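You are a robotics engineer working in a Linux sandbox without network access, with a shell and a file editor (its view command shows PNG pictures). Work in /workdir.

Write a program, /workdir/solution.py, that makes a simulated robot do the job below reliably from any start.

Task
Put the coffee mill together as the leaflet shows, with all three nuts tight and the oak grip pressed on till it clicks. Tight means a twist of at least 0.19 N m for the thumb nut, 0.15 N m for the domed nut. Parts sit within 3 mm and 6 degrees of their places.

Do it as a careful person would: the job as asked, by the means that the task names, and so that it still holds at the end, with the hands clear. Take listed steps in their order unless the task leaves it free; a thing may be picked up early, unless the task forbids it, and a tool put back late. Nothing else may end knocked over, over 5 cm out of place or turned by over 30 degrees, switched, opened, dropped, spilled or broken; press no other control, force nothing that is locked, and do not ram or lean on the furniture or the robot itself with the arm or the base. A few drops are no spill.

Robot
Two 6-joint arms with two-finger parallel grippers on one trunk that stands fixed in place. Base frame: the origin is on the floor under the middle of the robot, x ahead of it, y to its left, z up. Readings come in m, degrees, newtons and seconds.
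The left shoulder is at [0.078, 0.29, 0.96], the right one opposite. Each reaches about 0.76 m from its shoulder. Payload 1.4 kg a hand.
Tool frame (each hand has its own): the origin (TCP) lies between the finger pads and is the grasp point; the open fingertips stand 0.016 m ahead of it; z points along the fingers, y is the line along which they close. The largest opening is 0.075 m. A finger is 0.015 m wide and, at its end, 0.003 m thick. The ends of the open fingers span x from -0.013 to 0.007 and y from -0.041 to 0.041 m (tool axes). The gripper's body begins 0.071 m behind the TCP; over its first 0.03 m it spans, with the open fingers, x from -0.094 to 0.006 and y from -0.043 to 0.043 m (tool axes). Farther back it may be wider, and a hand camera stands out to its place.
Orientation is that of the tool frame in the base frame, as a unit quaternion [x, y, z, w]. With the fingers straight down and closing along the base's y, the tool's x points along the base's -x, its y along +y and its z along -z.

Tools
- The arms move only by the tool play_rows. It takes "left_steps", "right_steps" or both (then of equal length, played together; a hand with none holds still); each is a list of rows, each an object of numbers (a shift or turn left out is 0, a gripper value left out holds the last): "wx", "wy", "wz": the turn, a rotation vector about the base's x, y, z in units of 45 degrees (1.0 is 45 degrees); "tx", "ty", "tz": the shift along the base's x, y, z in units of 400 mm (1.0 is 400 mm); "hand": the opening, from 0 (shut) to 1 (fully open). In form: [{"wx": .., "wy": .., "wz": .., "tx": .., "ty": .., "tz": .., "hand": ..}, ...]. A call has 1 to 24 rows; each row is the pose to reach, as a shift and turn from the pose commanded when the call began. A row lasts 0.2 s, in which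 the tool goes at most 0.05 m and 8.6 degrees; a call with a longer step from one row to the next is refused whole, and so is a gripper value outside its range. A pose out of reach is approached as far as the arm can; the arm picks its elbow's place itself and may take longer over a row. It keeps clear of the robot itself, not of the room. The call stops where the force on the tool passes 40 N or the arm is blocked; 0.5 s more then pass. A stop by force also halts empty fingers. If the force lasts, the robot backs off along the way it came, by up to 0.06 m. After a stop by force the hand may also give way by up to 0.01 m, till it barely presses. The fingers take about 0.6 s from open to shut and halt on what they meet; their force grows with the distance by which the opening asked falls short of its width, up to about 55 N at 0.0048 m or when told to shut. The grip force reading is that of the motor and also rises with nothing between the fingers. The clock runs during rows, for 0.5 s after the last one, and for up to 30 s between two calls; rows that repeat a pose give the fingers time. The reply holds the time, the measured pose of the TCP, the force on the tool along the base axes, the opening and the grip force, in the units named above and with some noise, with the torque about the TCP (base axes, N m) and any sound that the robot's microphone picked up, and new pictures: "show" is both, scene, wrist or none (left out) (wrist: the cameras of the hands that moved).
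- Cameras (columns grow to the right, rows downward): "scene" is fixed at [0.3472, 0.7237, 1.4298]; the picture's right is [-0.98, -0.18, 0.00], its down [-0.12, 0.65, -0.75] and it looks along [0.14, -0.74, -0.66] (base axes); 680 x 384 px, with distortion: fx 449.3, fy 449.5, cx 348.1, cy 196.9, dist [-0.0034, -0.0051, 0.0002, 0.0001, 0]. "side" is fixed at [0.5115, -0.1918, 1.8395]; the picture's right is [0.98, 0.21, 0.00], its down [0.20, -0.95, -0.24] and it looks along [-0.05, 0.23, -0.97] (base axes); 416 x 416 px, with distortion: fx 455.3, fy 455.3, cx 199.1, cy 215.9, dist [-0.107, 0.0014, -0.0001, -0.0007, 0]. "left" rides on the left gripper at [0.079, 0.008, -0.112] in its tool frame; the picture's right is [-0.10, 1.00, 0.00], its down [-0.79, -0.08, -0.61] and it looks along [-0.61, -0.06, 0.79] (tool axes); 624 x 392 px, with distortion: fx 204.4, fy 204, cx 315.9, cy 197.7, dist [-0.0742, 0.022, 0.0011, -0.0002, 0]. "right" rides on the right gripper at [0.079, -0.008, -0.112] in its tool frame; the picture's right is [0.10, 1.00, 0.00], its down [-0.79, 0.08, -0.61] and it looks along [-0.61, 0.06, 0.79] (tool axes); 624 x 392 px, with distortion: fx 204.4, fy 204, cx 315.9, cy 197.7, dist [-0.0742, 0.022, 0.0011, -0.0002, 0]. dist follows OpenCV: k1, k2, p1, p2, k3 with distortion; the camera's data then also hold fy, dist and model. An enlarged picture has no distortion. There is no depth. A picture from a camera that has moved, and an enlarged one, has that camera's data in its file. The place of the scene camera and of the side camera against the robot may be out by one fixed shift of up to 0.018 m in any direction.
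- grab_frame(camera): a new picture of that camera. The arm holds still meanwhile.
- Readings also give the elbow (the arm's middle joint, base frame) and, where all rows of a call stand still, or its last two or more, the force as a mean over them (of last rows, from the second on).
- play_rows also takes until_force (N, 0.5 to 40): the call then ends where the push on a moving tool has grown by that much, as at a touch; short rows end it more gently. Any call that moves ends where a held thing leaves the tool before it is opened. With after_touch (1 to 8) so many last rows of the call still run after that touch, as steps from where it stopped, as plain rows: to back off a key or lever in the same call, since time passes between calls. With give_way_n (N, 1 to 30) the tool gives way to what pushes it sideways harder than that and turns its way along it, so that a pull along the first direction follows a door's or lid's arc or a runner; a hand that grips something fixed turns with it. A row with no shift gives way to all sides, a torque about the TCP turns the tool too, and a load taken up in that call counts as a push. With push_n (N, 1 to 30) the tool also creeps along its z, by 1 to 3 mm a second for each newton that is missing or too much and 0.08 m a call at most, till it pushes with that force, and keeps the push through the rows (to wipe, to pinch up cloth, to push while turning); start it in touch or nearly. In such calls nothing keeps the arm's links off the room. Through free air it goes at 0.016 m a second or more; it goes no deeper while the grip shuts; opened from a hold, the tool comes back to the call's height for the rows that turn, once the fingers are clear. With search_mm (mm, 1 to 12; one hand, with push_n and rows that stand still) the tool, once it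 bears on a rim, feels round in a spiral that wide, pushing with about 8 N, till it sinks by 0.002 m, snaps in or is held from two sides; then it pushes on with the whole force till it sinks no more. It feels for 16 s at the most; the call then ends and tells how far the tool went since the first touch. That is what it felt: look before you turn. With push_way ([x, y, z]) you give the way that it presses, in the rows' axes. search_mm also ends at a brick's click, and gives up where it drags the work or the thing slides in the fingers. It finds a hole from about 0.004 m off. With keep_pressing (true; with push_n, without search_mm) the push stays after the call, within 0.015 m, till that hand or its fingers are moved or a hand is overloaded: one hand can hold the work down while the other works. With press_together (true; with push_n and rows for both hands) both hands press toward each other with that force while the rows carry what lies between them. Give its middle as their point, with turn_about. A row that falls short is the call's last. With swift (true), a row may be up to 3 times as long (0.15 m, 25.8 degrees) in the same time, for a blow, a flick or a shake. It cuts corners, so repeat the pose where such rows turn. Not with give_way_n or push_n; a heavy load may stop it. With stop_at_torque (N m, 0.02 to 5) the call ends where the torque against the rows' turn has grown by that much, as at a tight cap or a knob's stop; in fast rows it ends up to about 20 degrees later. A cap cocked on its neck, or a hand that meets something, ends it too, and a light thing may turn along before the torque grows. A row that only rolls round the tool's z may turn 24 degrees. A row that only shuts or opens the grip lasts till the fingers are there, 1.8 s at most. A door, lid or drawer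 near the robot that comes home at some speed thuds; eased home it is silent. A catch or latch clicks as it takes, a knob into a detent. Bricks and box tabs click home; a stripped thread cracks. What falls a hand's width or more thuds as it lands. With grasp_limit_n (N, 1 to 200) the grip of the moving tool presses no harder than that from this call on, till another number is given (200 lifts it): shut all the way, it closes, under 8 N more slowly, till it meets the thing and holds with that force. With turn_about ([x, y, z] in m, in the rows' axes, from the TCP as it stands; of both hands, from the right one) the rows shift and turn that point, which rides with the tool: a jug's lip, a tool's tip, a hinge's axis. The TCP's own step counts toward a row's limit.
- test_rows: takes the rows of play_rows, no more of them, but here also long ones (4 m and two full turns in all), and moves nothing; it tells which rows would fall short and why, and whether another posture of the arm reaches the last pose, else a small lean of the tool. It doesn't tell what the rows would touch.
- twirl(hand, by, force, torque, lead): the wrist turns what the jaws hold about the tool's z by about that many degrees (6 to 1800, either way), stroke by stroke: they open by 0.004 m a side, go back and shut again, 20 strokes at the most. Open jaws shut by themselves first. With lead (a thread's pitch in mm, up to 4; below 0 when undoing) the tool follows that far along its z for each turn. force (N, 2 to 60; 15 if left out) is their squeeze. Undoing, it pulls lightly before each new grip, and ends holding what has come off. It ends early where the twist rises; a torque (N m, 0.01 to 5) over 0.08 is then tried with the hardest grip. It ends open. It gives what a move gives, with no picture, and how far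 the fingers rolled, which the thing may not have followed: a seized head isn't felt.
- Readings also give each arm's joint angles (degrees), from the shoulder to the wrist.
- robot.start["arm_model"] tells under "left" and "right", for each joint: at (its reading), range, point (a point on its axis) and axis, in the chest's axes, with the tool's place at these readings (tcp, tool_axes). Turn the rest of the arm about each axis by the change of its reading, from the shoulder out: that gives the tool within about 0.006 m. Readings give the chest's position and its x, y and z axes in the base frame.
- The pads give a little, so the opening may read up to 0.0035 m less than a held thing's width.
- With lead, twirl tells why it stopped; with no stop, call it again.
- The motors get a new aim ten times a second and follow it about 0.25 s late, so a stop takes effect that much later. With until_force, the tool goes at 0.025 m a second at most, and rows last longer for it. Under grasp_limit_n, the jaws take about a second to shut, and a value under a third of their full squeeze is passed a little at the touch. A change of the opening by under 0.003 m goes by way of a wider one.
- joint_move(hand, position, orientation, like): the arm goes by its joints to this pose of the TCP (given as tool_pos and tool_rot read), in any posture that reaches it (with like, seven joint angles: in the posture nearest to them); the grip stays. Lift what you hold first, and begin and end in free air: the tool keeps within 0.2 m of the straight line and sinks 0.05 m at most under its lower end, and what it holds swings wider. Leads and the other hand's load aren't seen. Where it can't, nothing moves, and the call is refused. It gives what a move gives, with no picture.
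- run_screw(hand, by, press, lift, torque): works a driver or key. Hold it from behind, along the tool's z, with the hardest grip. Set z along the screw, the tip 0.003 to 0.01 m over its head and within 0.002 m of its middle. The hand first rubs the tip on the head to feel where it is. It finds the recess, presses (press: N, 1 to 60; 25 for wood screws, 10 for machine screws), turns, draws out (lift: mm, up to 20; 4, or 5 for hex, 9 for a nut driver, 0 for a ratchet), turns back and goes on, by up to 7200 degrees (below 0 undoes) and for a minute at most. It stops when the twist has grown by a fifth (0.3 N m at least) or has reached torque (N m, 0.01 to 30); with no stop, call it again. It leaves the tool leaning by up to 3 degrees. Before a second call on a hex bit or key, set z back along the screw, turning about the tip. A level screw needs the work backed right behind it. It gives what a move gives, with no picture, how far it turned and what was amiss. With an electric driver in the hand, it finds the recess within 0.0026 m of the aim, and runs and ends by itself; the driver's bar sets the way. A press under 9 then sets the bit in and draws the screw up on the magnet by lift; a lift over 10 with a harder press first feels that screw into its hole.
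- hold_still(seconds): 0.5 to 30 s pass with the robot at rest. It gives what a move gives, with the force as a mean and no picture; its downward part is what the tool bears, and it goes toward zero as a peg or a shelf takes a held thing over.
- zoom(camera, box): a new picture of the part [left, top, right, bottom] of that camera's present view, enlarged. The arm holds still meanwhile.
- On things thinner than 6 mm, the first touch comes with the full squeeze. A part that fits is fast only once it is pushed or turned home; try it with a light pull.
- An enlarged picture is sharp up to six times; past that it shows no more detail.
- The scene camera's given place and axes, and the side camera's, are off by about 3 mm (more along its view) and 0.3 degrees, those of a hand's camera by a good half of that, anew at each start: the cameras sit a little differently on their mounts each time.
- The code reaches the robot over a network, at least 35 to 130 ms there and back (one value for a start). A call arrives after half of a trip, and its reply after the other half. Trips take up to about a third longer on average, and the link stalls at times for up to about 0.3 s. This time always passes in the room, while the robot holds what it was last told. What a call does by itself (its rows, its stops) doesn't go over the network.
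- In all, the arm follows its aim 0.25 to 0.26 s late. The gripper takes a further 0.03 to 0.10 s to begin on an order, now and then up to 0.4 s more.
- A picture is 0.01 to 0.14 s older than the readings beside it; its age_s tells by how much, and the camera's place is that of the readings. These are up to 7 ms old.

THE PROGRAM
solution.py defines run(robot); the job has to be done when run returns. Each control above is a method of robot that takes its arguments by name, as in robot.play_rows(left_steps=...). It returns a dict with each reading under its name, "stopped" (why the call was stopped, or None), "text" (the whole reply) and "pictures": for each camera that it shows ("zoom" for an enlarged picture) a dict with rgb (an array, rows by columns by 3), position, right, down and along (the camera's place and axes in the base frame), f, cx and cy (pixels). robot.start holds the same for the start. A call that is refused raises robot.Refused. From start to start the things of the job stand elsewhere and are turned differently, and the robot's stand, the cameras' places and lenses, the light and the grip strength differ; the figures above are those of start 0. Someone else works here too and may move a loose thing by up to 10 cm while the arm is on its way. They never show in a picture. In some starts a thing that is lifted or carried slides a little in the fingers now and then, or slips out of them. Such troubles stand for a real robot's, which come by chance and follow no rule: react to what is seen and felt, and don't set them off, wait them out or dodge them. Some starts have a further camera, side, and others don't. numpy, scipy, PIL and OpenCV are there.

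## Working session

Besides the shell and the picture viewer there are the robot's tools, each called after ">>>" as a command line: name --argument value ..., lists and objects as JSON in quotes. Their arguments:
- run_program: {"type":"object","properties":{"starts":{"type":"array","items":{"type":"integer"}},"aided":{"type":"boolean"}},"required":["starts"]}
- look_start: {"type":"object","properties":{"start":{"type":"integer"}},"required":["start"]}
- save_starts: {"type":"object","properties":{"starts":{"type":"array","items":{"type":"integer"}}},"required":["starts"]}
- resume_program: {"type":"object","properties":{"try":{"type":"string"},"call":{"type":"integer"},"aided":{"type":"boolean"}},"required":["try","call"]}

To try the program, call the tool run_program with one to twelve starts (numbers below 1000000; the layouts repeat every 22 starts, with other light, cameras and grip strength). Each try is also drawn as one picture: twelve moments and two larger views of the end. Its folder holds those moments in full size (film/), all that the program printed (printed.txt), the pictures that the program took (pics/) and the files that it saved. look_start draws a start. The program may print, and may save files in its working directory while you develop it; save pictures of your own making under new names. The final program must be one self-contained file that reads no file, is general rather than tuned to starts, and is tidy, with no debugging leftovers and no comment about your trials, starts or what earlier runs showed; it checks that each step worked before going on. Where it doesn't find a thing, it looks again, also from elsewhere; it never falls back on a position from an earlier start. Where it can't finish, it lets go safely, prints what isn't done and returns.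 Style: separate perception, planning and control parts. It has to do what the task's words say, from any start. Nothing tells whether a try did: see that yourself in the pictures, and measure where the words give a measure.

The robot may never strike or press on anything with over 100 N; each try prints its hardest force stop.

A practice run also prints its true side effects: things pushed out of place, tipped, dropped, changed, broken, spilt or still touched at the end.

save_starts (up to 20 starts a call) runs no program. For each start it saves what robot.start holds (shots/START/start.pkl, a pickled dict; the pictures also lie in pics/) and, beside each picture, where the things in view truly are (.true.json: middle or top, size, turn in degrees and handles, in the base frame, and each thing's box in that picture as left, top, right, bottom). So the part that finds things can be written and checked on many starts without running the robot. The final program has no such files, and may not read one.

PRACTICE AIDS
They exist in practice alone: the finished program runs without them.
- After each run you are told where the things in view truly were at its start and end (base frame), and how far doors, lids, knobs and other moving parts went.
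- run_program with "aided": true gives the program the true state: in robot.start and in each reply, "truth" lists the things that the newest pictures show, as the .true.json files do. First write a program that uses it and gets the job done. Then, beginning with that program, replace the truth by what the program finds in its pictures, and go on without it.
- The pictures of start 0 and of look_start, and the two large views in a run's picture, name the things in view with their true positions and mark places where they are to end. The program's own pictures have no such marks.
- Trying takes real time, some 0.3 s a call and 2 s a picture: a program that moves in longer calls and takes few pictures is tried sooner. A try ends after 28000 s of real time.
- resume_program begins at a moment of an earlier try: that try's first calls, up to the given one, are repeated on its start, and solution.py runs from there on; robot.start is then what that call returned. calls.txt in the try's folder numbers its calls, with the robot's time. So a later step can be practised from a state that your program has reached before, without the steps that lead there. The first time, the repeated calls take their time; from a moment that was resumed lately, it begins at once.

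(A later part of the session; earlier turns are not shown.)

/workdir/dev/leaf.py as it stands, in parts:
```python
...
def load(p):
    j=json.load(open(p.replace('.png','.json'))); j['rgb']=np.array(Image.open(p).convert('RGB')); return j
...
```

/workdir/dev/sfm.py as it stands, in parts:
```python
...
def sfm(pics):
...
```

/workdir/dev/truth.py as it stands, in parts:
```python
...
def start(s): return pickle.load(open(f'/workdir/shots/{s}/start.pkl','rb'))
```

View /workdir/dev/v.png

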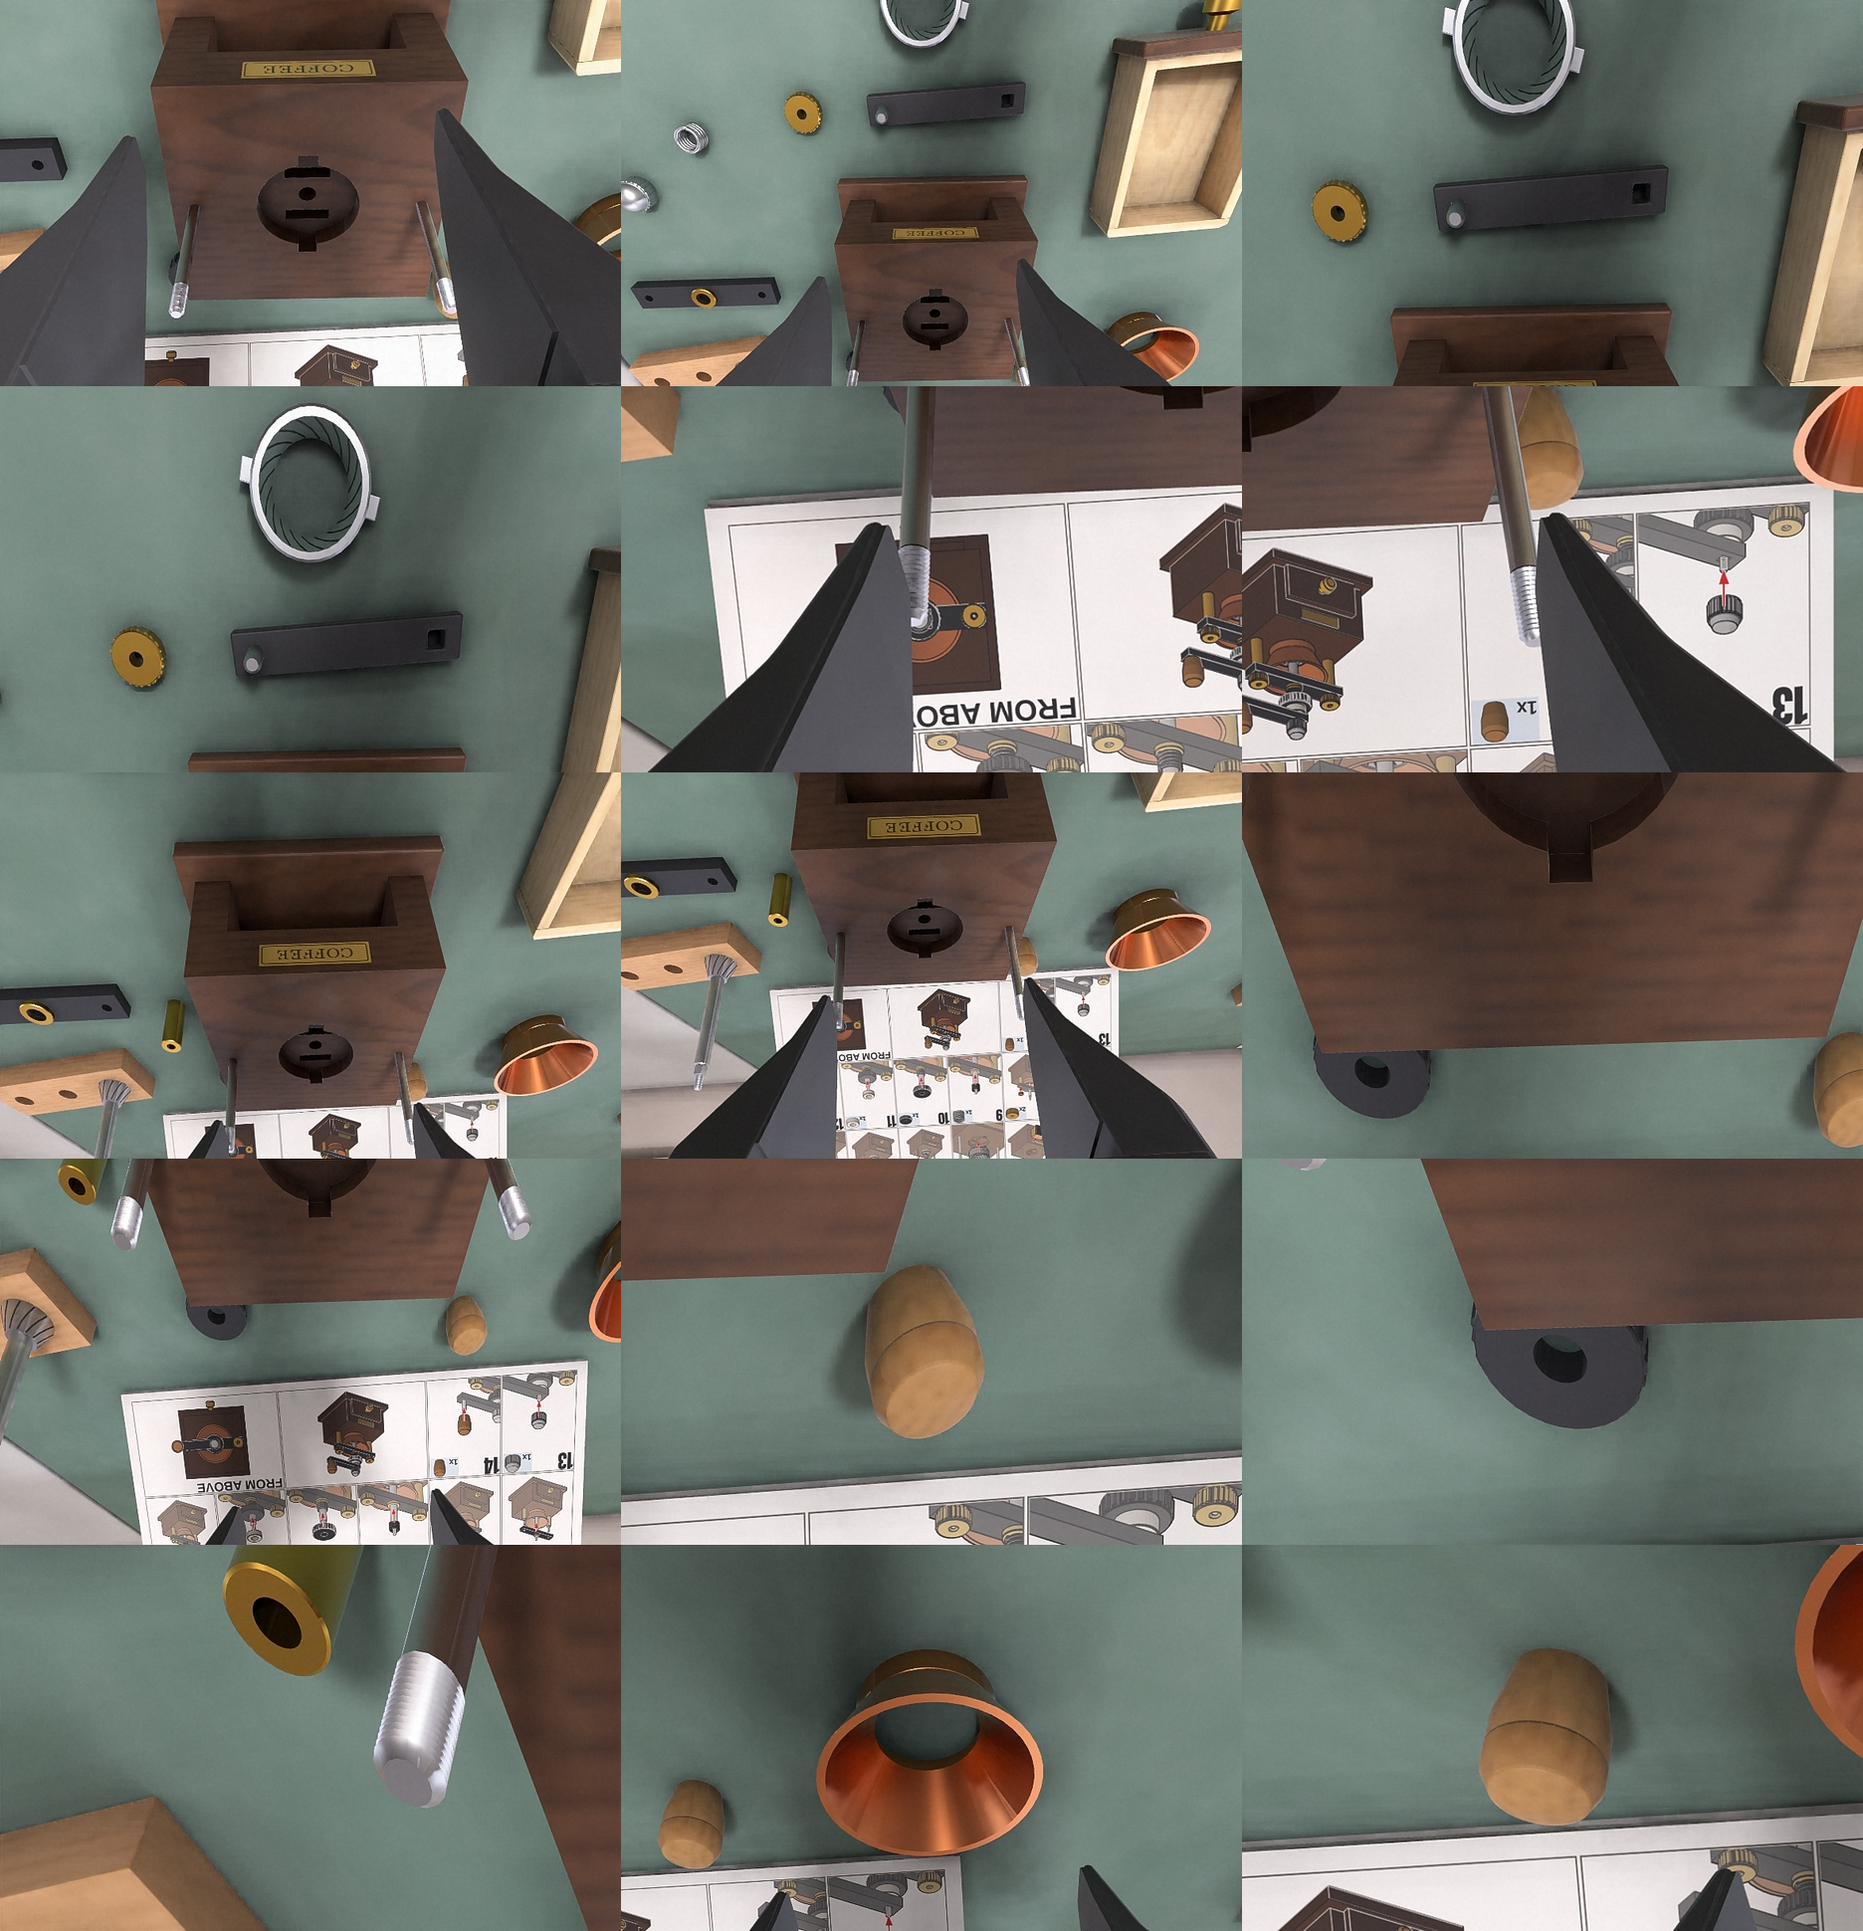

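View /workdir/dev/v2.png

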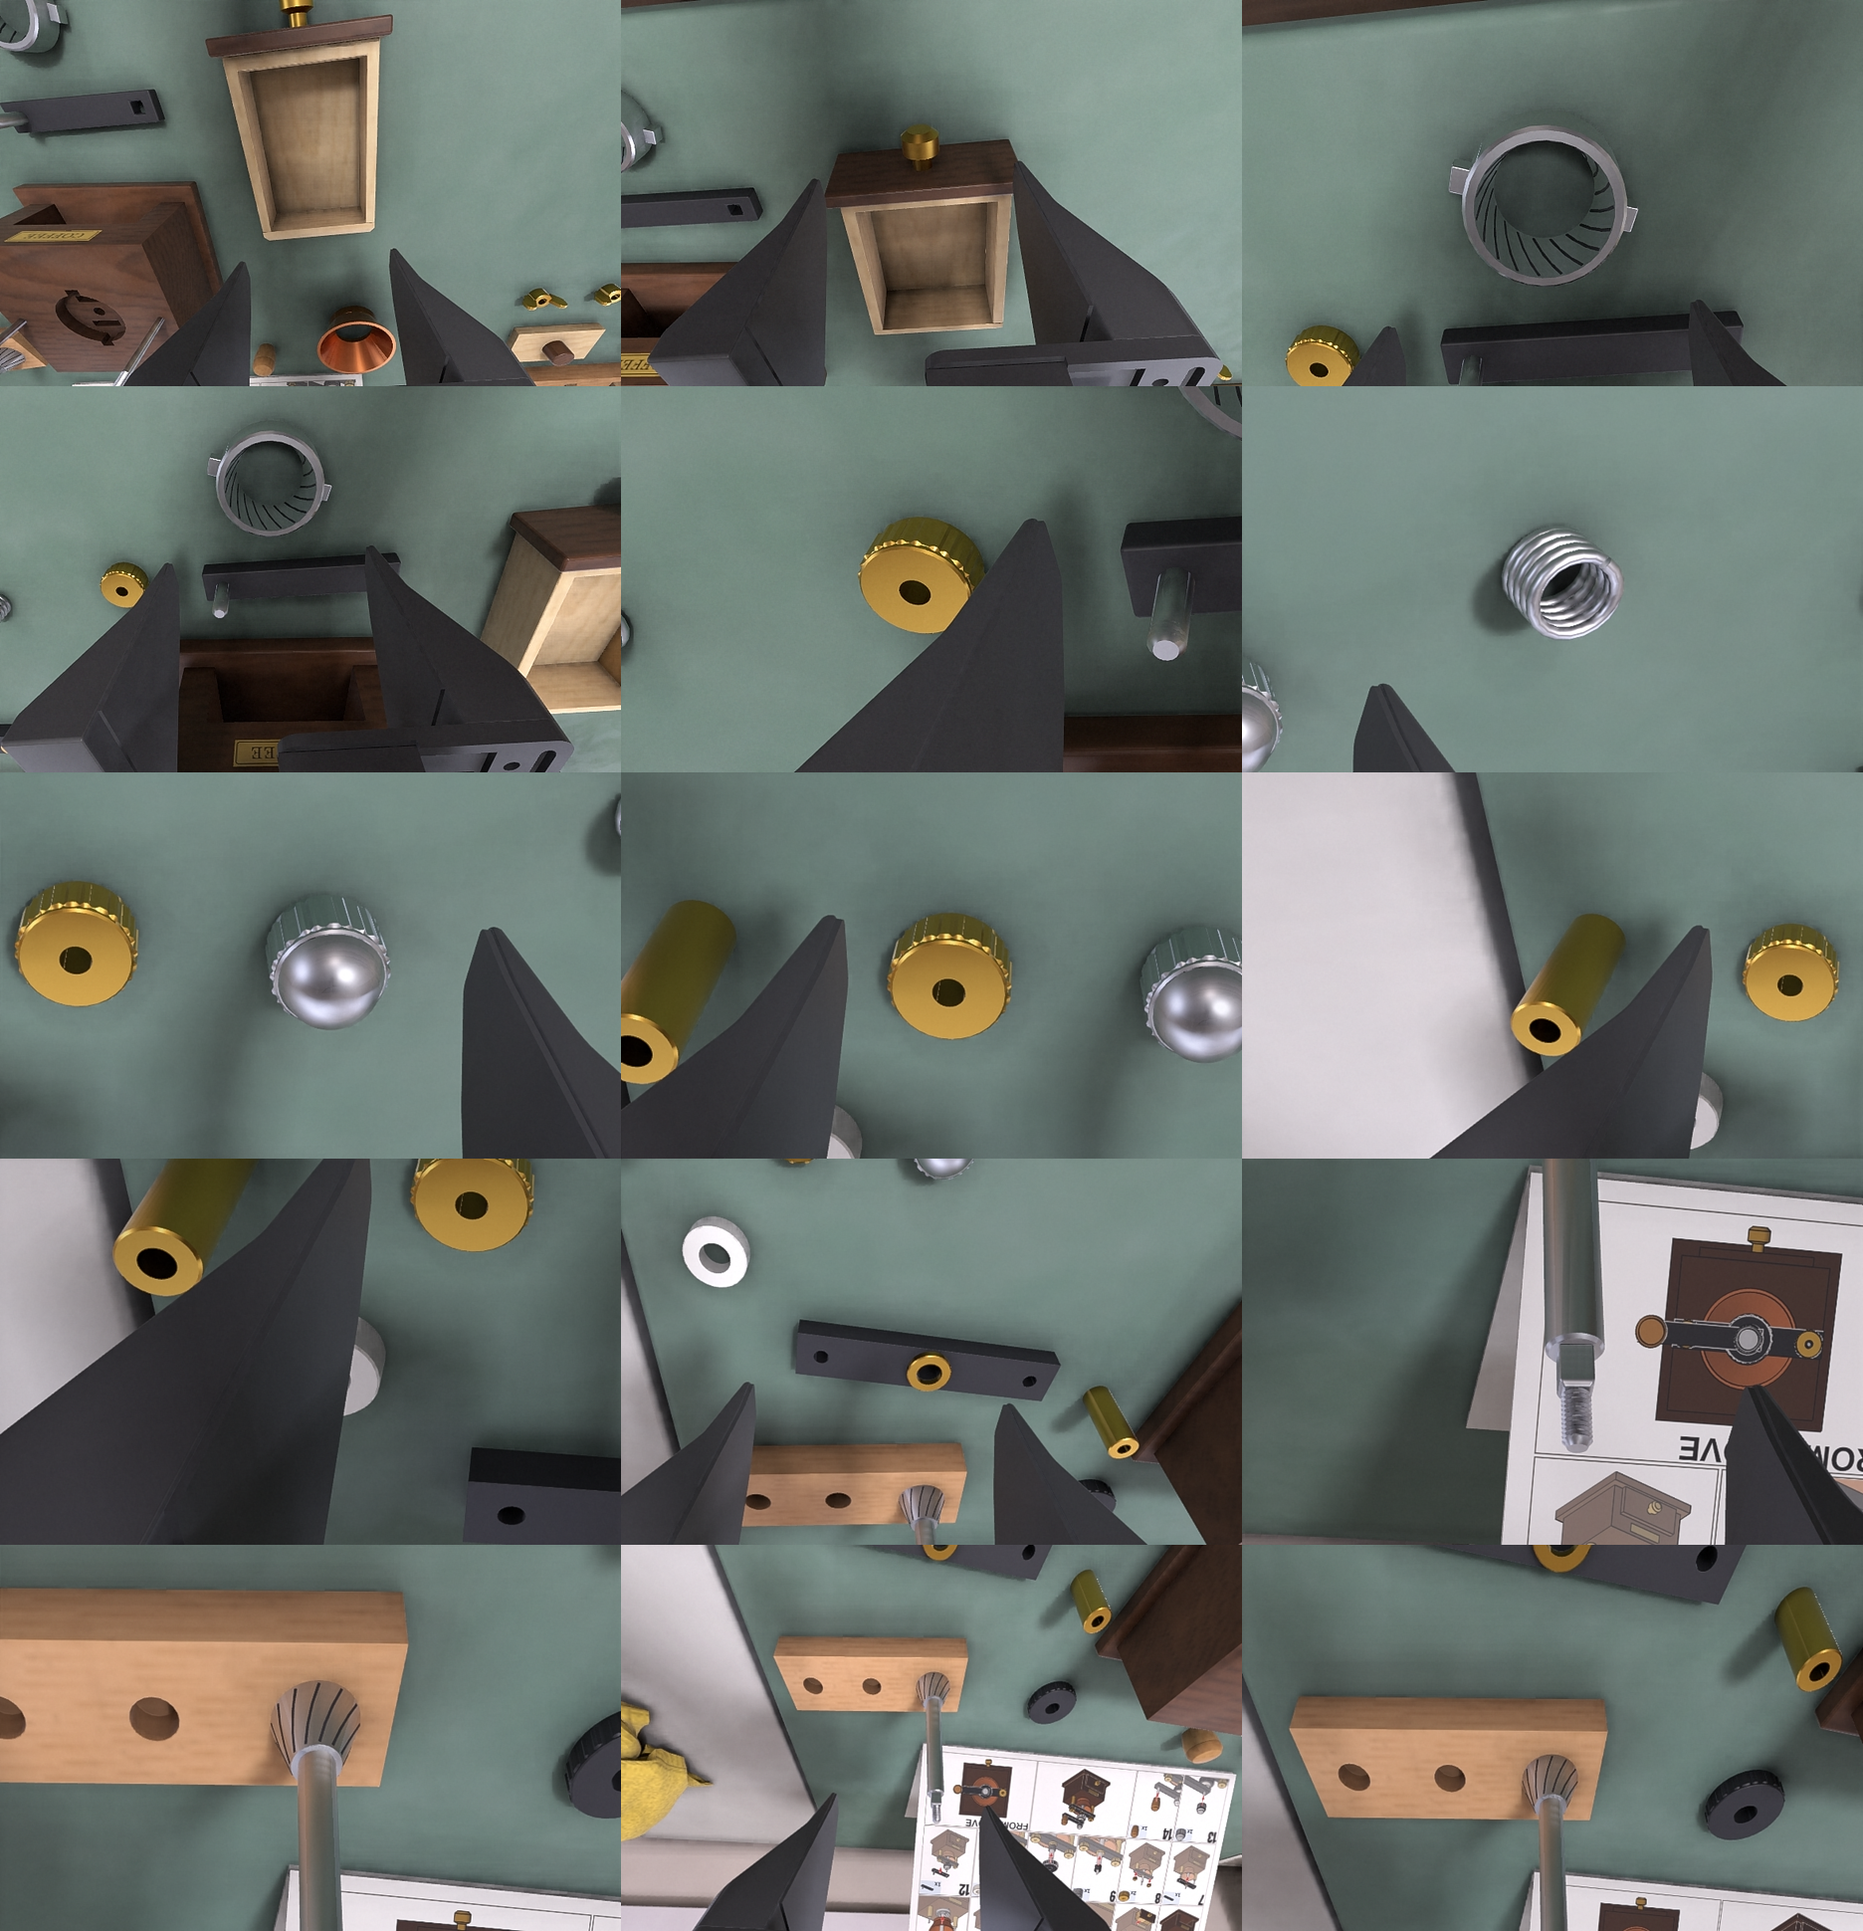

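```bash
mkdir -p /workdir/src; cd /workdir; cat > src/a_base.py <<'EOF'
import cv2
import numpy as np
from scipy import ndimage
from scipy.spatial.transform import Rotation

cv2.setNumThreads(1)

MM = 0.001
DEG = np.pi / 180
UP = np.array([0.0, 0.0, 1.0])
SIDES = ("left", "right")


class Trouble(Exception):
    """A step did not work out."""


# ======================================================================================
# Geometry
# ======================================================================================

def rot_x(a):
    c, s = np.cos(a), np.sin(a)
    return np.array([[1, 0, 0], [0, c, -s], [0, s, c]])


def rot_y(a):
    c, s = np.cos(a), np.sin(a)
    return np.array([[c, 0, s], [0, 1, 0], [-s, 0, c]])


def rot_z(a):
    c, s = np.cos(a), np.sin(a)
    return np.array([[c, -s, 0], [s, c, 0], [0, 0, 1]])


def rot_exp(w):
    return cv2.Rodrigues(np.asarray(w, float))[0]


def rot_log(R):
    return Rotation.from_matrix(R).as_rotvec()


def wrap(a, period=2 * np.pi):
    return (a + period / 2) % period - period / 2


def unit(v):
    return v / np.maximum(np.linalg.norm(v, axis=-1, keepdims=True), 1e-12)


def norm(v):
    return float(np.linalg.norm(v))


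def heading(a):
    return np.array([np.cos(a), np.sin(a), 0.0])


class Pose:
    """A rigid placement: rotation R and position p."""

    __slots__ = ("R", "p")

    def __init__(self, p=(0, 0, 0), R=None):
        self.p = np.array(p, float)
        self.R = np.eye(3) if R is None else R

    def __matmul__(self, other):
        return Pose(self.R @ other.p + self.p, self.R @ other.R)

    def __call__(self, points):
        return np.asarray(points, float) @ self.R.T + self.p

    def inv(self):
        return Pose(-self.R.T @ self.p, self.R.T)

    def local(self, points):
        return (np.asarray(points, float) - self.p) @ self.R

    def moved(self, shift):
        return Pose(self.p + shift, self.R)

    def nudged(self, step):
        """Shifted by step[:3] and turned about its own origin by step[3:]."""
        return Pose(self.p + step[:3], rot_exp(step[3:]) @ self.R)

    def step_to(self, other):
        return np.r_[other.p - self.p, rot_log(other.R @ self.R.T)]

    @property
    def yaw(self):
        return float(np.arctan2(self.R[1, 0] - self.R[0, 1], self.R[0, 0] + self.R[1, 1]))

    @property
    def tilt(self):
        return float(np.arccos(np.clip(self.R[2, 2], -1, 1)))


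def upright(p, yaw=0.0):
    return Pose(p, rot_z(yaw))


def tool_turn(azimuth, lean=0.0):
    """Fingers down, their tips leaning towards the azimuth, closing level and across it."""
    return rot_z(azimuth) @ rot_y(np.pi - lean)


class Kinematics:
    """One arm. Joints: azimuth, shoulder, elbow, wrist pitch, wrist swing, roll (radians)."""

    SHOULDER, UPPER, WRIST = 0.02, 0.264, 0.074
    FORE = np.array([-0.06, 0.0, 0.245])
    TOOL = np.array([0.044, 0.0, 0.1662])

    def __init__(self, side, start):
        model = start["arm_model"][side]
        self.side = side
        self.sign = -1.0 if side == "left" else 1.0
        self.base = np.array([*model["point"][0][:2], round(start["chest position"][2], 3)])
        ends = np.array([self.from_reading(q) for q in np.array(model["range"]).T])
        self.low, self.high = ends.min(0), ends.max(0)

    def from_reading(self, q):
        s = self.sign
        return np.array([s * q[0], q[1], q[3], q[4], s * (q[5] - 90), s * q[6]]) * DEG

    def chain(self, q):
        """The tool's pose, and a point on each joint's axis with its direction."""
        turn = rot_z(q[0])
        shoulder = self.base + turn[:, 0] * self.SHOULDER
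        elbow = shoulder + turn @ rot_y(q[1])[:, 2] * self.UPPER
        pitch = elbow + turn @ rot_y(q[1] + q[2]) @ self.FORE
        link = turn @ rot_y(q[1] + q[2] + q[3])
        wrist = pitch + link[:, 2] * self.WRIST
        R = link @ rot_x(q[4]) @ rot_z(q[5])
        points = np.array([self.base, shoulder, elbow, pitch, wrist, wrist])
        axes = np.array([UP, turn[:, 1], turn[:, 1], turn[:, 1], link[:, 0], R[:, 2]])
        return Pose(wrist + R @ self.TOOL, R), points, axes

    def forward(self, q):
        return self.chain(q)[0]

    def jacobian(self, q):
        pose, points, axes = self.chain(q)
        return np.hstack([np.cross(axes, pose.p - points), axes]).T

    def inverse(self, pose):
        """Joint angles with the elbow up, or None where the arm is too short."""
        wrist = pose.p - pose.R @ self.TOOL - self.base
        azimuth = np.arctan2(wrist[1], wrist[0])
        M = rot_z(-azimuth) @ pose.R
        swing = -np.arcsin(np.clip(M[1, 2], -1, 1))
        pitch = np.arctan2(M[0, 2], M[2, 2]) % (2 * np.pi)
        roll = np.arctan2(M[1, 0], M[1, 1])
        out = np.hypot(wrist[0], wrist[1]) - self.SHOULDER - self.WRIST * np.sin(pitch)
        up = wrist[2] - self.WRIST * np.cos(pitch)
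        fore = np.hypot(self.FORE[0], self.FORE[2])
        cos = (out ** 2 + up ** 2 - self.UPPER ** 2 - fore ** 2) / (2 * self.UPPER * fore)
        if abs(cos) > 1:
            return None
        bend = np.arccos(cos)
        shoulder = np.arctan2(out, up) - np.arctan2(fore * np.sin(bend), self.UPPER + fore * cos)
        elbow = bend - np.arctan2(self.FORE[0], self.FORE[2])
        return np.array([azimuth, shoulder, elbow, pitch - shoulder - elbow, swing, roll])

    def joints(self, reply):
        """Joint angles, refined by the finer readings of the tool and the elbow."""
        q = self.from_reading(reply[self.side + "_joint angles"])
        tool = Pose(reply[self.side + "_tool_pos"], Rotation.from_quat(reply[self.side + "_tool_rot"]).as_matrix())
        pose, points, axes = self.chain(q)
        J = self.jacobian(q)
        elbow = np.cross(axes, points[2] - points).T * [1, 1, 0, 0, 0, 0]
        A = np.vstack([J[:3] / 1e-4, J[3:] / 1e-3, elbow / 1.5e-4, np.eye(6) / 6e-4])
        gap = pose.step_to(tool)
        b = np.r_[gap[:3] / 1e-4, gap[3:] / 1e-3, (reply[self.side + "_elbow"] - points[2]) / 1.5e-4, np.zeros(6)]
        return q + np.linalg.lstsq(A, b, rcond=None)[0]
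EOF
cat > solution.py <<'EOF'
import sys; sys.path[:0]=['/workdir/dev','/workdir/src']
from a_base import *
import pickle
class B:
    def __init__(s,robot,side):
        s.k=Kinematics(side,robot.start);s.side=side;s.q=s.k.joints(robot.start);s.c=s.k.forward(s.q)
    def rows(s,poses):
        out=[]
        for P in poses:
            d=s.c.step_to(P);out.append(dict(zip(('tx','ty','tz','wx','wy','wz'),map(float,np.r_[d[:3]/.4,d[3:]/DEG/45]))))
        s.c=poses[-1];return out
def run(robot):
    A={s:B(robot,s) for s in SIDES};out=[];fr=[]
    def go(T,show='none'):
        D={s:A[s].c.step_to(T[s]) for s in T}
        n=int(np.ceil(max(max(norm(d[:3])/.045,norm(d[3:])/DEG/8) for d in D.values())+1e-6))
        P={s:[A[s].c.nudged(D[s]*i/n) for i in range(1,n+1)] for s in T}
        for k in range(0,n,24):
            r=robot.play_rows(show=show,**{s+'_steps':A[s].rows(P[s][k:k+24]) for s in T})
            if r['stopped']: print(r['stopped'])
        return r
    for x,y,z,az,lean,sw in [(.33,.25,1,0,0,0),(.42,.2,.98,-10,10,0),(.36,.18,.98,-60,0,0),(.40,.14,.98,-75,5,0),(.33,.3,.96,35,0,0),(.4,.25,.96,60,0,0),(.5,.25,1.0,0,35,0),(.58,.2,1.0,-20,30,0),
        (.45,.2,.97,-20,15,20),(.45,.3,.97,0,15,-20),(.4,.42,.97,0,10,0),(.28,.25,.95,-10,-10,0),(.36,.12,.94,-30,0,0),(.42,.25,.94,-10,20,0),(.33,.25,1,0,0,0)]:
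        T={s:Pose([x,y*g,z],rot_z(az*g*DEG)@rot_x(sw*g*DEG)@tool_turn(0,lean*DEG)) for s,g in(('left',1),('right',-1))}
        r=go(T,'wrist');out.append(r)
    rng=np.random.default_rng(0)
    T={s:Pose([.38,.15*g,.93],tool_turn(-.4*g,0)) for s,g in(('left',1),('right',-1))}
    go(T);q0={s:A[s].k.inverse(T[s]) for s in T}
    for i in range(70):
        dq=rng.uniform(-1,1,6)*1.3*DEG if i%7<5 else dq
        r=go({s:A[s].k.forward(q0[s]+dq) for s in T})
        fr.append({s:(q0[s]+dq,A[s].k.joints(r),r[s+'_force']) for s in T})
    pickle.dump(dict(out=out,fr=fr,start=robot.start),open('d.pkl','wb'))
EOF
```

```text
(no output)
```

>>> run_program --starts '[4,5,21]' --aided true

```text
start 4: the program ran to its end; ended at 78 s after 86 calls; force stops 0; side effects: none; picture: runs/008_start4/film.png
truly, at the start (base frame, m): mill box middle [0.451, 0.144, 0.816], turned -89.0 degrees; grounds drawer middle [0.352, 0.293, 0.763], turned -87.0 degrees; ring burr middle [0.587, 0.241, 0.75], turned 130.0 degrees; burr spindle middle [0.584, 0.059, 0.82], turned -94.0 degrees; copper hopper middle [0.52, 0.394, 0.76], turned 71.0 degrees; iron bridge middle [0.5, -0.168, 0.748], turned -150.0 degrees; coil spring middle [0.337, -0.068, 0.748], turned -129.0 degrees; grind wheel middle [0.349, 0.017, 0.746], turned 73.0 degrees; nylon collar middle [0.289, -0.09, 0.745], turned -78.0 degrees; iron crank middle [0.51, -0.051, 0.757], turned -106.0 degrees; long brass spacer middle [0.443, 0.024, 0.761], turned 150.0 degrees; long brass spacer middle [0.644, 0.099, 0.761], turned 75.0 degrees; domed nut middle [0.43, -0.065, 0.751], turned -6.0 degrees; oak grip middle [0.628, 0.343, 0.758], turned 112.0 degrees; thumb nut middle [0.763, 0.058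, 0.746], turned 154.0 degrees; thumb nut middle [0.658, -0.04, 0.746], turned 150.0 degrees
truly, at the end (base frame, m): mill box middle [0.451, 0.144, 0.816], turned -89.0 degrees; grounds drawer middle [0.352, 0.293, 0.763], turned -87.0 degrees; ring burr middle [0.587, 0.241, 0.75], turned 130.0 degrees; burr spindle middle [0.584, 0.059, 0.82], turned -94.0 degrees; copper hopper middle [0.52, 0.394, 0.76], turned 71.0 degrees; iron bridge middle [0.5, -0.168, 0.748], turned -150.0 degrees; coil spring middle [0.337, -0.068, 0.748], turned -129.0 degrees; grind wheel middle [0.349, 0.017, 0.746], turned 73.0 degrees; nylon collar middle [0.289, -0.09, 0.745], turned -78.0 degrees; iron crank middle [0.51, -0.051, 0.757], turned -106.0 degrees; long brass spacer middle [0.443, 0.024, 0.761], turned 150.0 degrees; long brass spacer middle [0.644, 0.099, 0.761], turned 75.0 degrees; domed nut middle [0.43, -0.065, 0.751], turned -6.0 degrees; oak grip middle [0.628, 0.343, 0.758], turned 112.0 degrees; thumb nut middle [0.763, 0.058, 0.746], turned 154.0 degrees; thumb nut middle [0.658, -0.04, 0.746], turned 150.0 degrees

start 5: the program ran to its end; ended at 80 s after 86 calls; force stops 0; side effects: none; picture: runs/008_start5/film.png
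truly, at the start (base frame, m): mill box middle [0.479, 0.268, 0.816], turned 136.0 degrees; grounds drawer middle [0.235, 0.313, 0.763], turned -50.0 degrees; ring burr middle [0.201, 0.135, 0.75], turned -157.0 degrees; burr spindle middle [0.592, 0.158, 0.82], turned -53.0 degrees; copper hopper middle [0.284, 0.488, 0.76], turned -44.0 degrees; iron bridge middle [0.714, -0.045, 0.748], turned 77.0 degrees; coil spring middle [0.463, 0.121, 0.748], turned 150.0 degrees; grind wheel middle [0.32, 0.223, 0.746], turned 99.0 degrees; nylon collar middle [0.745, 0.235, 0.745], turned 51.0 degrees; iron crank middle [0.388, 0.411, 0.757], turned 60.0 degrees; long brass spacer middle [0.706, 0.185, 0.761], turned -137.0 degrees; long brass spacer middle [0.388, 0.004, 0.761], turned 52.0 degrees; domed nut middle [0.526, 0.005, 0.751], turned 176.0 degrees; oak grip middle [0.406, 0.178, 0.758], turned 125.0 degrees; thumb nut middle [0.445, -0.076, 0.746], turned -22.0 degrees; thumb nut middle [0.489, -0.047, 0.746], turned 162.0 degrees
truly, at the end (base frame, m): mill box middle [0.479, 0.268, 0.816], turned 136.0 degrees; grounds drawer middle [0.235, 0.313, 0.763], turned -50.0 degrees; ring burr middle [0.201, 0.135, 0.75], turned -157.0 degrees; burr spindle middle [0.592, 0.158, 0.82], turned -53.0 degrees; copper hopper middle [0.284, 0.488, 0.76], turned -44.0 degrees; iron bridge middle [0.714, -0.045, 0.748], turned 77.0 degrees; coil spring middle [0.463, 0.121, 0.748], turned 150.0 degrees; grind wheel middle [0.32, 0.223, 0.746], turned 99.0 degrees; nylon collar middle [0.745, 0.235, 0.745], turned 51.0 degrees; iron crank middle [0.388, 0.411, 0.757], turned 60.0 degrees; long brass spacer middle [0.706, 0.185, 0.761], turned -137.0 degrees;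 long brass spacer middle [0.388, 0.004, 0.761], turned 52.0 degrees; domed nut middle [0.526, 0.005, 0.751], turned 176.0 degrees; oak grip middle [0.406, 0.178, 0.758], turned 125.0 degrees; thumb nut middle [0.445, -0.076, 0.746], turned -22.0 degrees; thumb nut middle [0.489, -0.047, 0.746], turned 162.0 degrees

start 21: the program ran to its end; ended at 88 s after 86 calls; force stops 0; side effects: none; picture: runs/008_start21/film.png
truly, at the start (base frame, m): mill box middle [0.542, -0.187, 0.816], turned -46.0 degrees; grounds drawer middle [0.309, -0.05, 0.763], turned -80.0 degrees; ring burr middle [0.559, -0.017, 0.75], turned -37.0 degrees; burr spindle middle [0.527, -0.374, 0.82], turned -93.0 degrees; copper hopper middle [0.463, 0.13, 0.76], turned 18.0 degrees; iron bridge middle [0.357, -0.412, 0.748], turned 54.0 degrees; coil spring middle [0.246, -0.334, 0.748], turned -146.0 degrees; grind wheel middle [0.452, -0.456, 0.746], turned -26.0 degrees; nylon collar middle [0.399, -0.251, 0.745], turned 99.0 degrees; iron crank middle [0.309, -0.172, 0.757], turned 177.0 degrees; long brass spacer middle [0.385, -0.324, 0.761], turned -73.0 degrees; long brass spacer middle [0.366, -0.256, 0.761], turned 42.0 degrees; domed nut middle [0.713, -0.417, 0.751], turned 110.0 degrees; oak grip middle [0.594, -0.384, 0.758], turned 68.0 degrees; thumb nut middle [0.271, -0.287, 0.746], turned 138.0 degrees; thumb nut middle [0.229, -0.225, 0.746], turned -142.0 degrees
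truly, at the end (base frame, m): mill box middle [0.542, -0.187, 0.816], turned -46.0 degrees; grounds drawer middle [0.309, -0.05, 0.763], turned -80.0 degrees; ring burr middle [0.559, -0.017, 0.75], turned -37.0 degrees; burr spindle middle [0.527, -0.374, 0.82], turned -93.0 degrees; copper hopper middle [0.463, 0.13, 0.76], turned 18.0 degrees; iron bridge middle [0.357, -0.412, 0.748], turned 54.0 degrees; coil spring middle [0.246, -0.334, 0.748], turned -146.0 degrees; grind wheel middle [0.452, -0.456, 0.746], turned -26.0 degrees; nylon collar middle [0.399, -0.251, 0.745], turned 99.0 degrees; iron crank middle [0.309, -0.172, 0.757], turned 177.0 degrees; long brass spacer middle [0.385, -0.324, 0.761], turned -73.0 degrees; long brass spacer middle [0.366, -0.256, 0.761], turned 42.0 degrees; domed nut middle [0.713, -0.417, 0.751], turned 110.0 degrees; oak grip middle [0.594, -0.384, 0.758], turned 68.0 degrees; thumb nut middle [0.271, -0.287, 0.746], turned 138.0 degrees; thumb nut middle [0.229, -0.225, 0.746], turned -142.0 degrees
```

```bash
cd /workdir; cat > dev/fr.py <<'EOF'
import sys,pickle; sys.path[:0]=['dev','src']
from a_base import *
np.set_printoptions(precision=2,suppress=True,linewidth=170)
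S=np.full((6*170,6*220,3),255,np.uint8)
row=0
for run in('008_start4','008_start5','008_start21'):
    fr=pickle.load(open(f'runs/{run}/d.pkl','rb'))['fr']
    for s in SIDES:
        c=np.array([f[s][0] for f in fr])/DEG;q=np.array([f[s][1] for f in fr])/DEG
        e=(c-q)[1:];dq=np.diff(q,axis=0);e0=c[1:]-q[:-1];rep=np.abs(np.diff(c,axis=0)).max(1)<1e-9
        print(run,s)
        for j in range(6):
            p=(dq[:,j]>.15)&~rep;m=(dq[:,j]<-.15)&~rep
            print('  j',j,'e+ %.2f±%.2f e- %.2f±%.2f  repeat dq %.3f'%(e[p,j].mean(),e[p,j].std(),e[m,j].mean(),e[m,j].std(),dq[rep,j].std()))
            cv2.line(S,(j*220,row*170+85),(j*220+215,row*170+85),(200,200,200));cv2.line(S,(j*220+110,row*170),(j*220+110,row*170+165),(200,200,200))
            for a,b,r in zip(e0[:,j],e[:,j],rep): cv2.circle(S,(int(j*220+110+a*40),int(row*170+85-b*80)),2,(0,0,255) if r else (0,0,0),-1)
        row+=1
cv2.imwrite('dev/v.png',S)
EOF
python3 dev/fr.py
```

```text
008_start4 left
  j 0 e+ 0.23±0.11 e- -0.23±0.13  repeat dq 0.028
  j 1 e+ 0.53±0.14 e- -0.73±0.15  repeat dq 0.017
  j 2 e+ 0.27±0.32 e- -0.40±0.14  repeat dq 0.047
  j 3 e+ 0.03±0.26 e- -0.15±0.19  repeat dq 0.045
  j 4 e+ 0.24±0.13 e- -0.20±0.15  repeat dq 0.011
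  j 5 e+ 0.24±0.15 e- -0.28±0.11  repeat dq 0.033
008_start4 right
  j 0 e+ 0.23±0.12 e- -0.17±0.13  repeat dq 0.026
  j 1 e+ 0.52±0.20 e- -0.87±0.24  repeat dq 0.026
  j 2 e+ 0.43±0.28 e- -0.15±0.31  repeat dq 0.033
  j 3 e+ -0.04±0.19 e- -0.38±0.22  repeat dq 0.033
  j 4 e+ 0.22±0.10 e- -0.22±0.17  repeat dq 0.034
  j 5 e+ 0.12±0.11 e- -0.26±0.16  repeat dq 0.063
008_start5 left
  j 0 e+ 0.25±0.07 e- -0.14±0.09  repeat dq 0.042
  j 1 e+ 0.52±0.28 e- -0.68±0.42  repeat dq 0.014
  j 2 e+ 0.19±0.35 e- -0.30±0.33  repeat dq 0.039
  j 3 e+ 0.09±0.24 e- -0.16±0.20  repeat dq 0.015
  j 4 e+ 0.24±0.11 e- -0.24±0.16  repeat dq 0.038
  j 5 e+ 0.27±0.14 e- -0.22±0.14  repeat dq 0.011
008_start5 right
  j 0 e+ 0.16±0.11 e- -0.29±0.15  repeat dq 0.018
  j 1 e+ 0.55±0.16 e- -0.75±0.25  repeat dq 0.018
  j 2 e+ 0.34±0.24 e- -0.33±0.25  repeat dq 0.024
  j 3 e+ -0.04±0.20 e- -0.34±0.17  repeat dq 0.023
  j 4 e+ 0.14±0.10 e- -0.27±0.14  repeat dq 0.038
  j 5 e+ 0.09±0.14 e- -0.39±0.14  repeat dq 0.026
008_start21 left
  j 0 e+ 0.28±0.13 e- -0.19±0.17  repeat dq 0.011
  j 1 e+ 0.65±0.16 e- -0.68±0.24  repeat dq 0.017
  j 2 e+ 0.19±0.45 e- -0.47±0.40  repeat dq 0.065
  j 3 e+ 0.17±0.26 e- -0.11±0.20  repeat dq 0.038
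  j 4 e+ 0.29±0.12 e- -0.22±0.14  repeat dq 0.027
  j 5 e+ 0.30±0.17 e- -0.24±0.15  repeat dq 0.032
008_start21 right
  j 0 e+ 0.09±0.14 e- -0.26±0.15  repeat dq 0.013
  j 1 e+ 0.41±0.21 e- -0.81±0.30  repeat dq 0.023
  j 2 e+ 0.50±0.41 e- -0.07±0.38  repeat dq 0.013
  j 3 e+ -0.01±0.29 e- -0.40±0.28  repeat dq 0.023
  j 4 e+ 0.15±0.10 e- -0.24±0.14  repeat dq 0.026
  j 5 e+ 0.04±0.18 e- -0.35±0.18  repeat dq 0.018
```

View /workdir/dev/v.png

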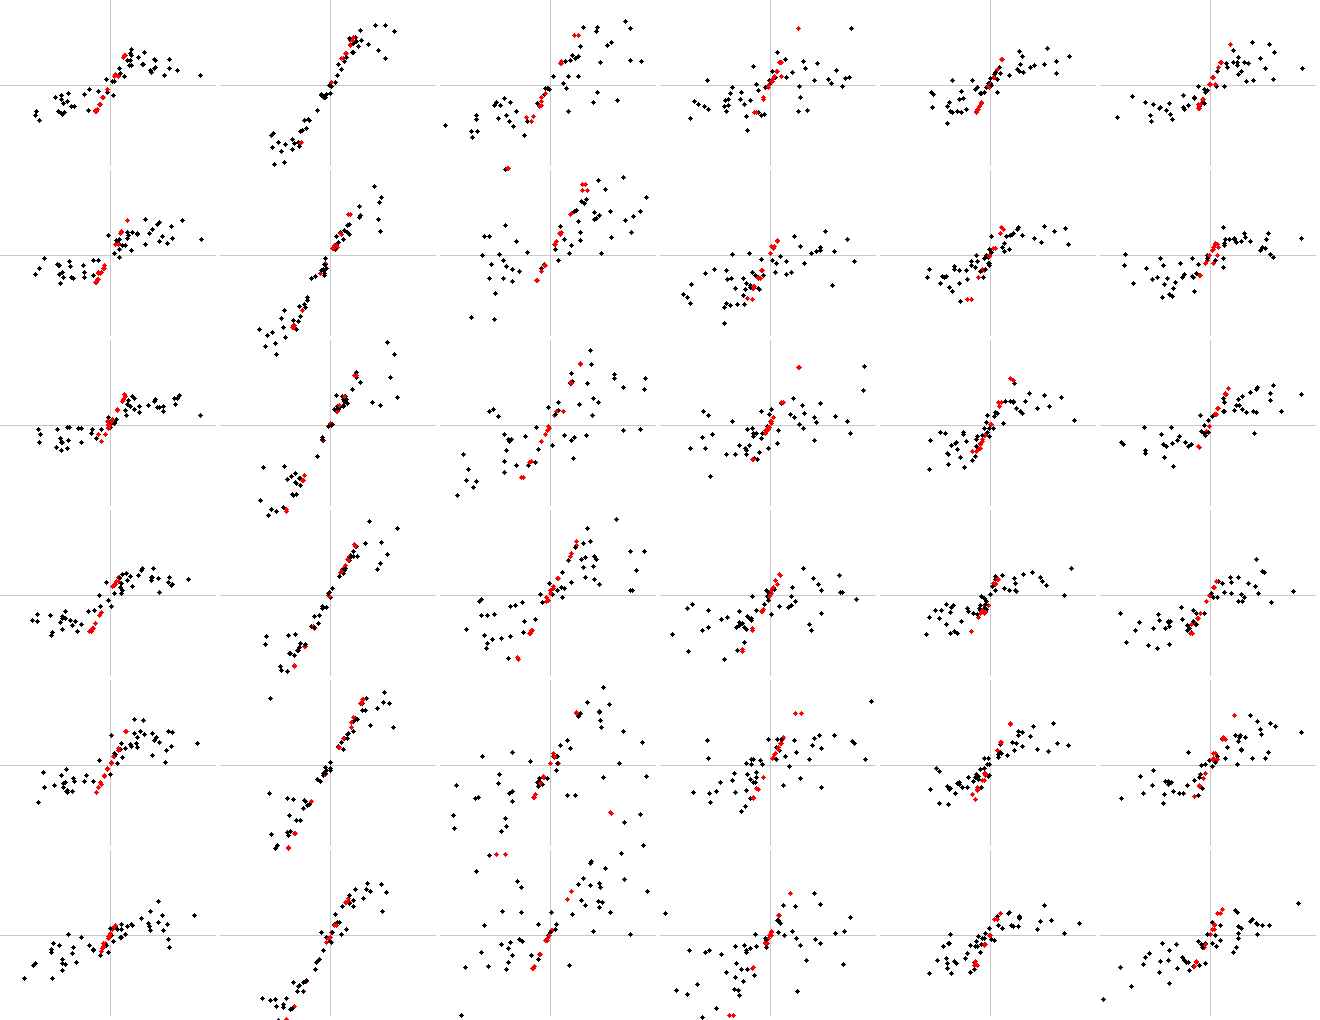

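```bash
cd /workdir; cat > dev/exb.py <<'EOF'
import sys; sys.path[:0]=['/workdir/dev','/workdir/src']
from a_base import *
import pickle
np.set_printoptions(precision=2,suppress=True,linewidth=170)
class B:
    def __init__(s,robot,side):
        s.robot=robot;s.k=Kinematics(side,robot.start);s.side=side;s.q=s.k.joints(robot.start);s.c=s.k.forward(s.q)
    def rows(s,poses,hand=None):
        out=[]
        for P in poses:
            d=s.c.step_to(P);out.append(dict(zip(('tx','ty','tz','wx','wy','wz'),map(float,np.r_[d[:3]/.4,d[3:]/DEG/45]))))
            if hand is not None: out[-1]['hand']=hand
        s.c=poses[-1];return out
    def play(s,poses,hand=None,**k):
        r=s.robot.play_rows(**{s.side+'_steps':s.rows(poses,hand)},**k);s.r=r;s.q=s.k.joints(r);s.P=s.k.forward(s.q)
        if r['stopped']: print('stopped',r['stopped'])
        return r
    def go(s,T,hand=None,step=.045,**k):
        d=s.c.step_to(T);n=int(np.ceil(max(norm(d[:3])/step,norm(d[3:])/DEG/8)+1e-6))
        P=[s.c.nudged(d*i/n) for i in range(1,n+1)]
        for i in range(0,n,24): r=s.play(P[i:i+24],hand,**k)
        return r
EOF
cat > solution.py <<'EOF'
import sys; sys.path[:0]=['/workdir/dev']
from exb import *
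def run(robot):
    a=B(robot,'left');T=Pose([.38,.15,.93],tool_turn(-.4,0));a.go(T);q0=a.k.inverse(T);log=[]
    for j,st in((4,.1),(3,.1),(0,.08),(2,.12),(1,.16)):
        for k in list(range(1,11))+list(range(9,-6,-1))+[0]:
            c=q0.copy();c[j]+=k*st*DEG;a.play([a.k.forward(c)]);log.append((j,c-q0,a.q-q0))
    pickle.dump(log,open('d.pkl','wb'))
EOF
cat > dev/cal1.py <<'EOF'
import sys; sys.path[:0]=['dev','src']
from sfm import *; from a_base import *
np.set_printoptions(precision=2,suppress=True,linewidth=170)
for run in('008_start4','008_start5','008_start21'):
    D=pickle.load(open(f'runs/{run}/d.pkl','rb'));o=D['out']
    pics=[r['pictures'][s] for s in SIDES for r in o]
    R,C,R0,C0,X,e,n=sfm(pics);print(run,len(X),e,n)
    pickle.dump((R,C,R0,C0,X,n),open(f'runs/{run}/sfm.pkl','wb'))
EOF
time python3 dev/cal1.py
```

```text
008_start4 495 0.21424398295519043 [110 125  50  21  49  51 124  78 176 123  74  38  64 128 112 118 158  18  22  31  20 114  42 101 152 112  43  22 133 121]
008_start5 433 0.2249832027906416 [ 69 154  21  13  39  31 107  43 162  97  71  45  20 131  73  79 129  43  25  22  27  51  73 108 125  21  40  19 122  68]
008_start21 736 0.21771359680207925 [151 185  40  65  46  27 198 122 208 145 155  84  27 161 159 148 219  89  87  77  51 187 165 221 192 119  60  66 187 139]
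real	1m16.894s
user	1m15.082s
sys	0m0.815s
```

>>> run_program --starts '[4]' --aided true

```text
start 4: the program ran to its end; ended at 98 s after 131 calls; force stops 0; side effects: none; picture: runs/009_start4/film.png
truly, at the start (base frame, m): mill box middle [0.451, 0.144, 0.816], turned -89.0 degrees; grounds drawer middle [0.352, 0.293, 0.763], turned -87.0 degrees; ring burr middle [0.587, 0.241, 0.75], turned 130.0 degrees; burr spindle middle [0.584, 0.059, 0.82], turned -94.0 degrees; copper hopper middle [0.52, 0.394, 0.76], turned 71.0 degrees; iron bridge middle [0.5, -0.168, 0.748], turned -150.0 degrees; coil spring middle [0.337, -0.068, 0.748], turned -129.0 degrees; grind wheel middle [0.349, 0.017, 0.746], turned 73.0 degrees; nylon collar middle [0.289, -0.09, 0.745], turned -78.0 degrees; iron crank middle [0.51, -0.051, 0.757], turned -106.0 degrees; long brass spacer middle [0.443, 0.024, 0.761], turned 150.0 degrees; long brass spacer middle [0.644, 0.099, 0.761], turned 75.0 degrees; domed nut middle [0.43, -0.065, 0.751], turned -6.0 degrees; oak grip middle [0.628, 0.343, 0.758], turned 112.0 degrees; thumb nut middle [0.763, 0.058, 0.746], turned 154.0 degrees; thumb nut middle [0.658, -0.04, 0.746], turned 150.0 degrees
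truly, at the end (base frame, m): mill box middle [0.451, 0.144, 0.816], turned -89.0 degrees; grounds drawer middle [0.352, 0.293, 0.763], turned -87.0 degrees; ring burr middle [0.587, 0.241, 0.75], turned 130.0 degrees; burr spindle middle [0.584, 0.059, 0.82], turned -94.0 degrees; copper hopper middle [0.52, 0.394, 0.76], turned 71.0 degrees; iron bridge middle [0.5, -0.168, 0.748], turned -150.0 degrees; coil spring middle [0.337, -0.068, 0.748], turned -129.0 degrees; grind wheel middle [0.349, 0.017, 0.746], turned 73.0 degrees; nylon collar middle [0.289, -0.09, 0.745], turned -78.0 degrees; iron crank middle [0.51, -0.051, 0.757], turned -106.0 degrees; long brass spacer middle [0.443, 0.024, 0.761], turned 150.0 degrees; long brass spacer middle [0.644, 0.099, 0.761], turned 75.0 degrees; domed nut middle [0.43, -0.065, 0.751], turned -6.0 degrees; oak grip middle [0.628, 0.343, 0.758], turned 112.0 degrees; thumb nut middle [0.763, 0.058, 0.746], turned 154.0 degrees; thumb nut middle [0.658, -0.04, 0.746], turned 150.0 degrees
```

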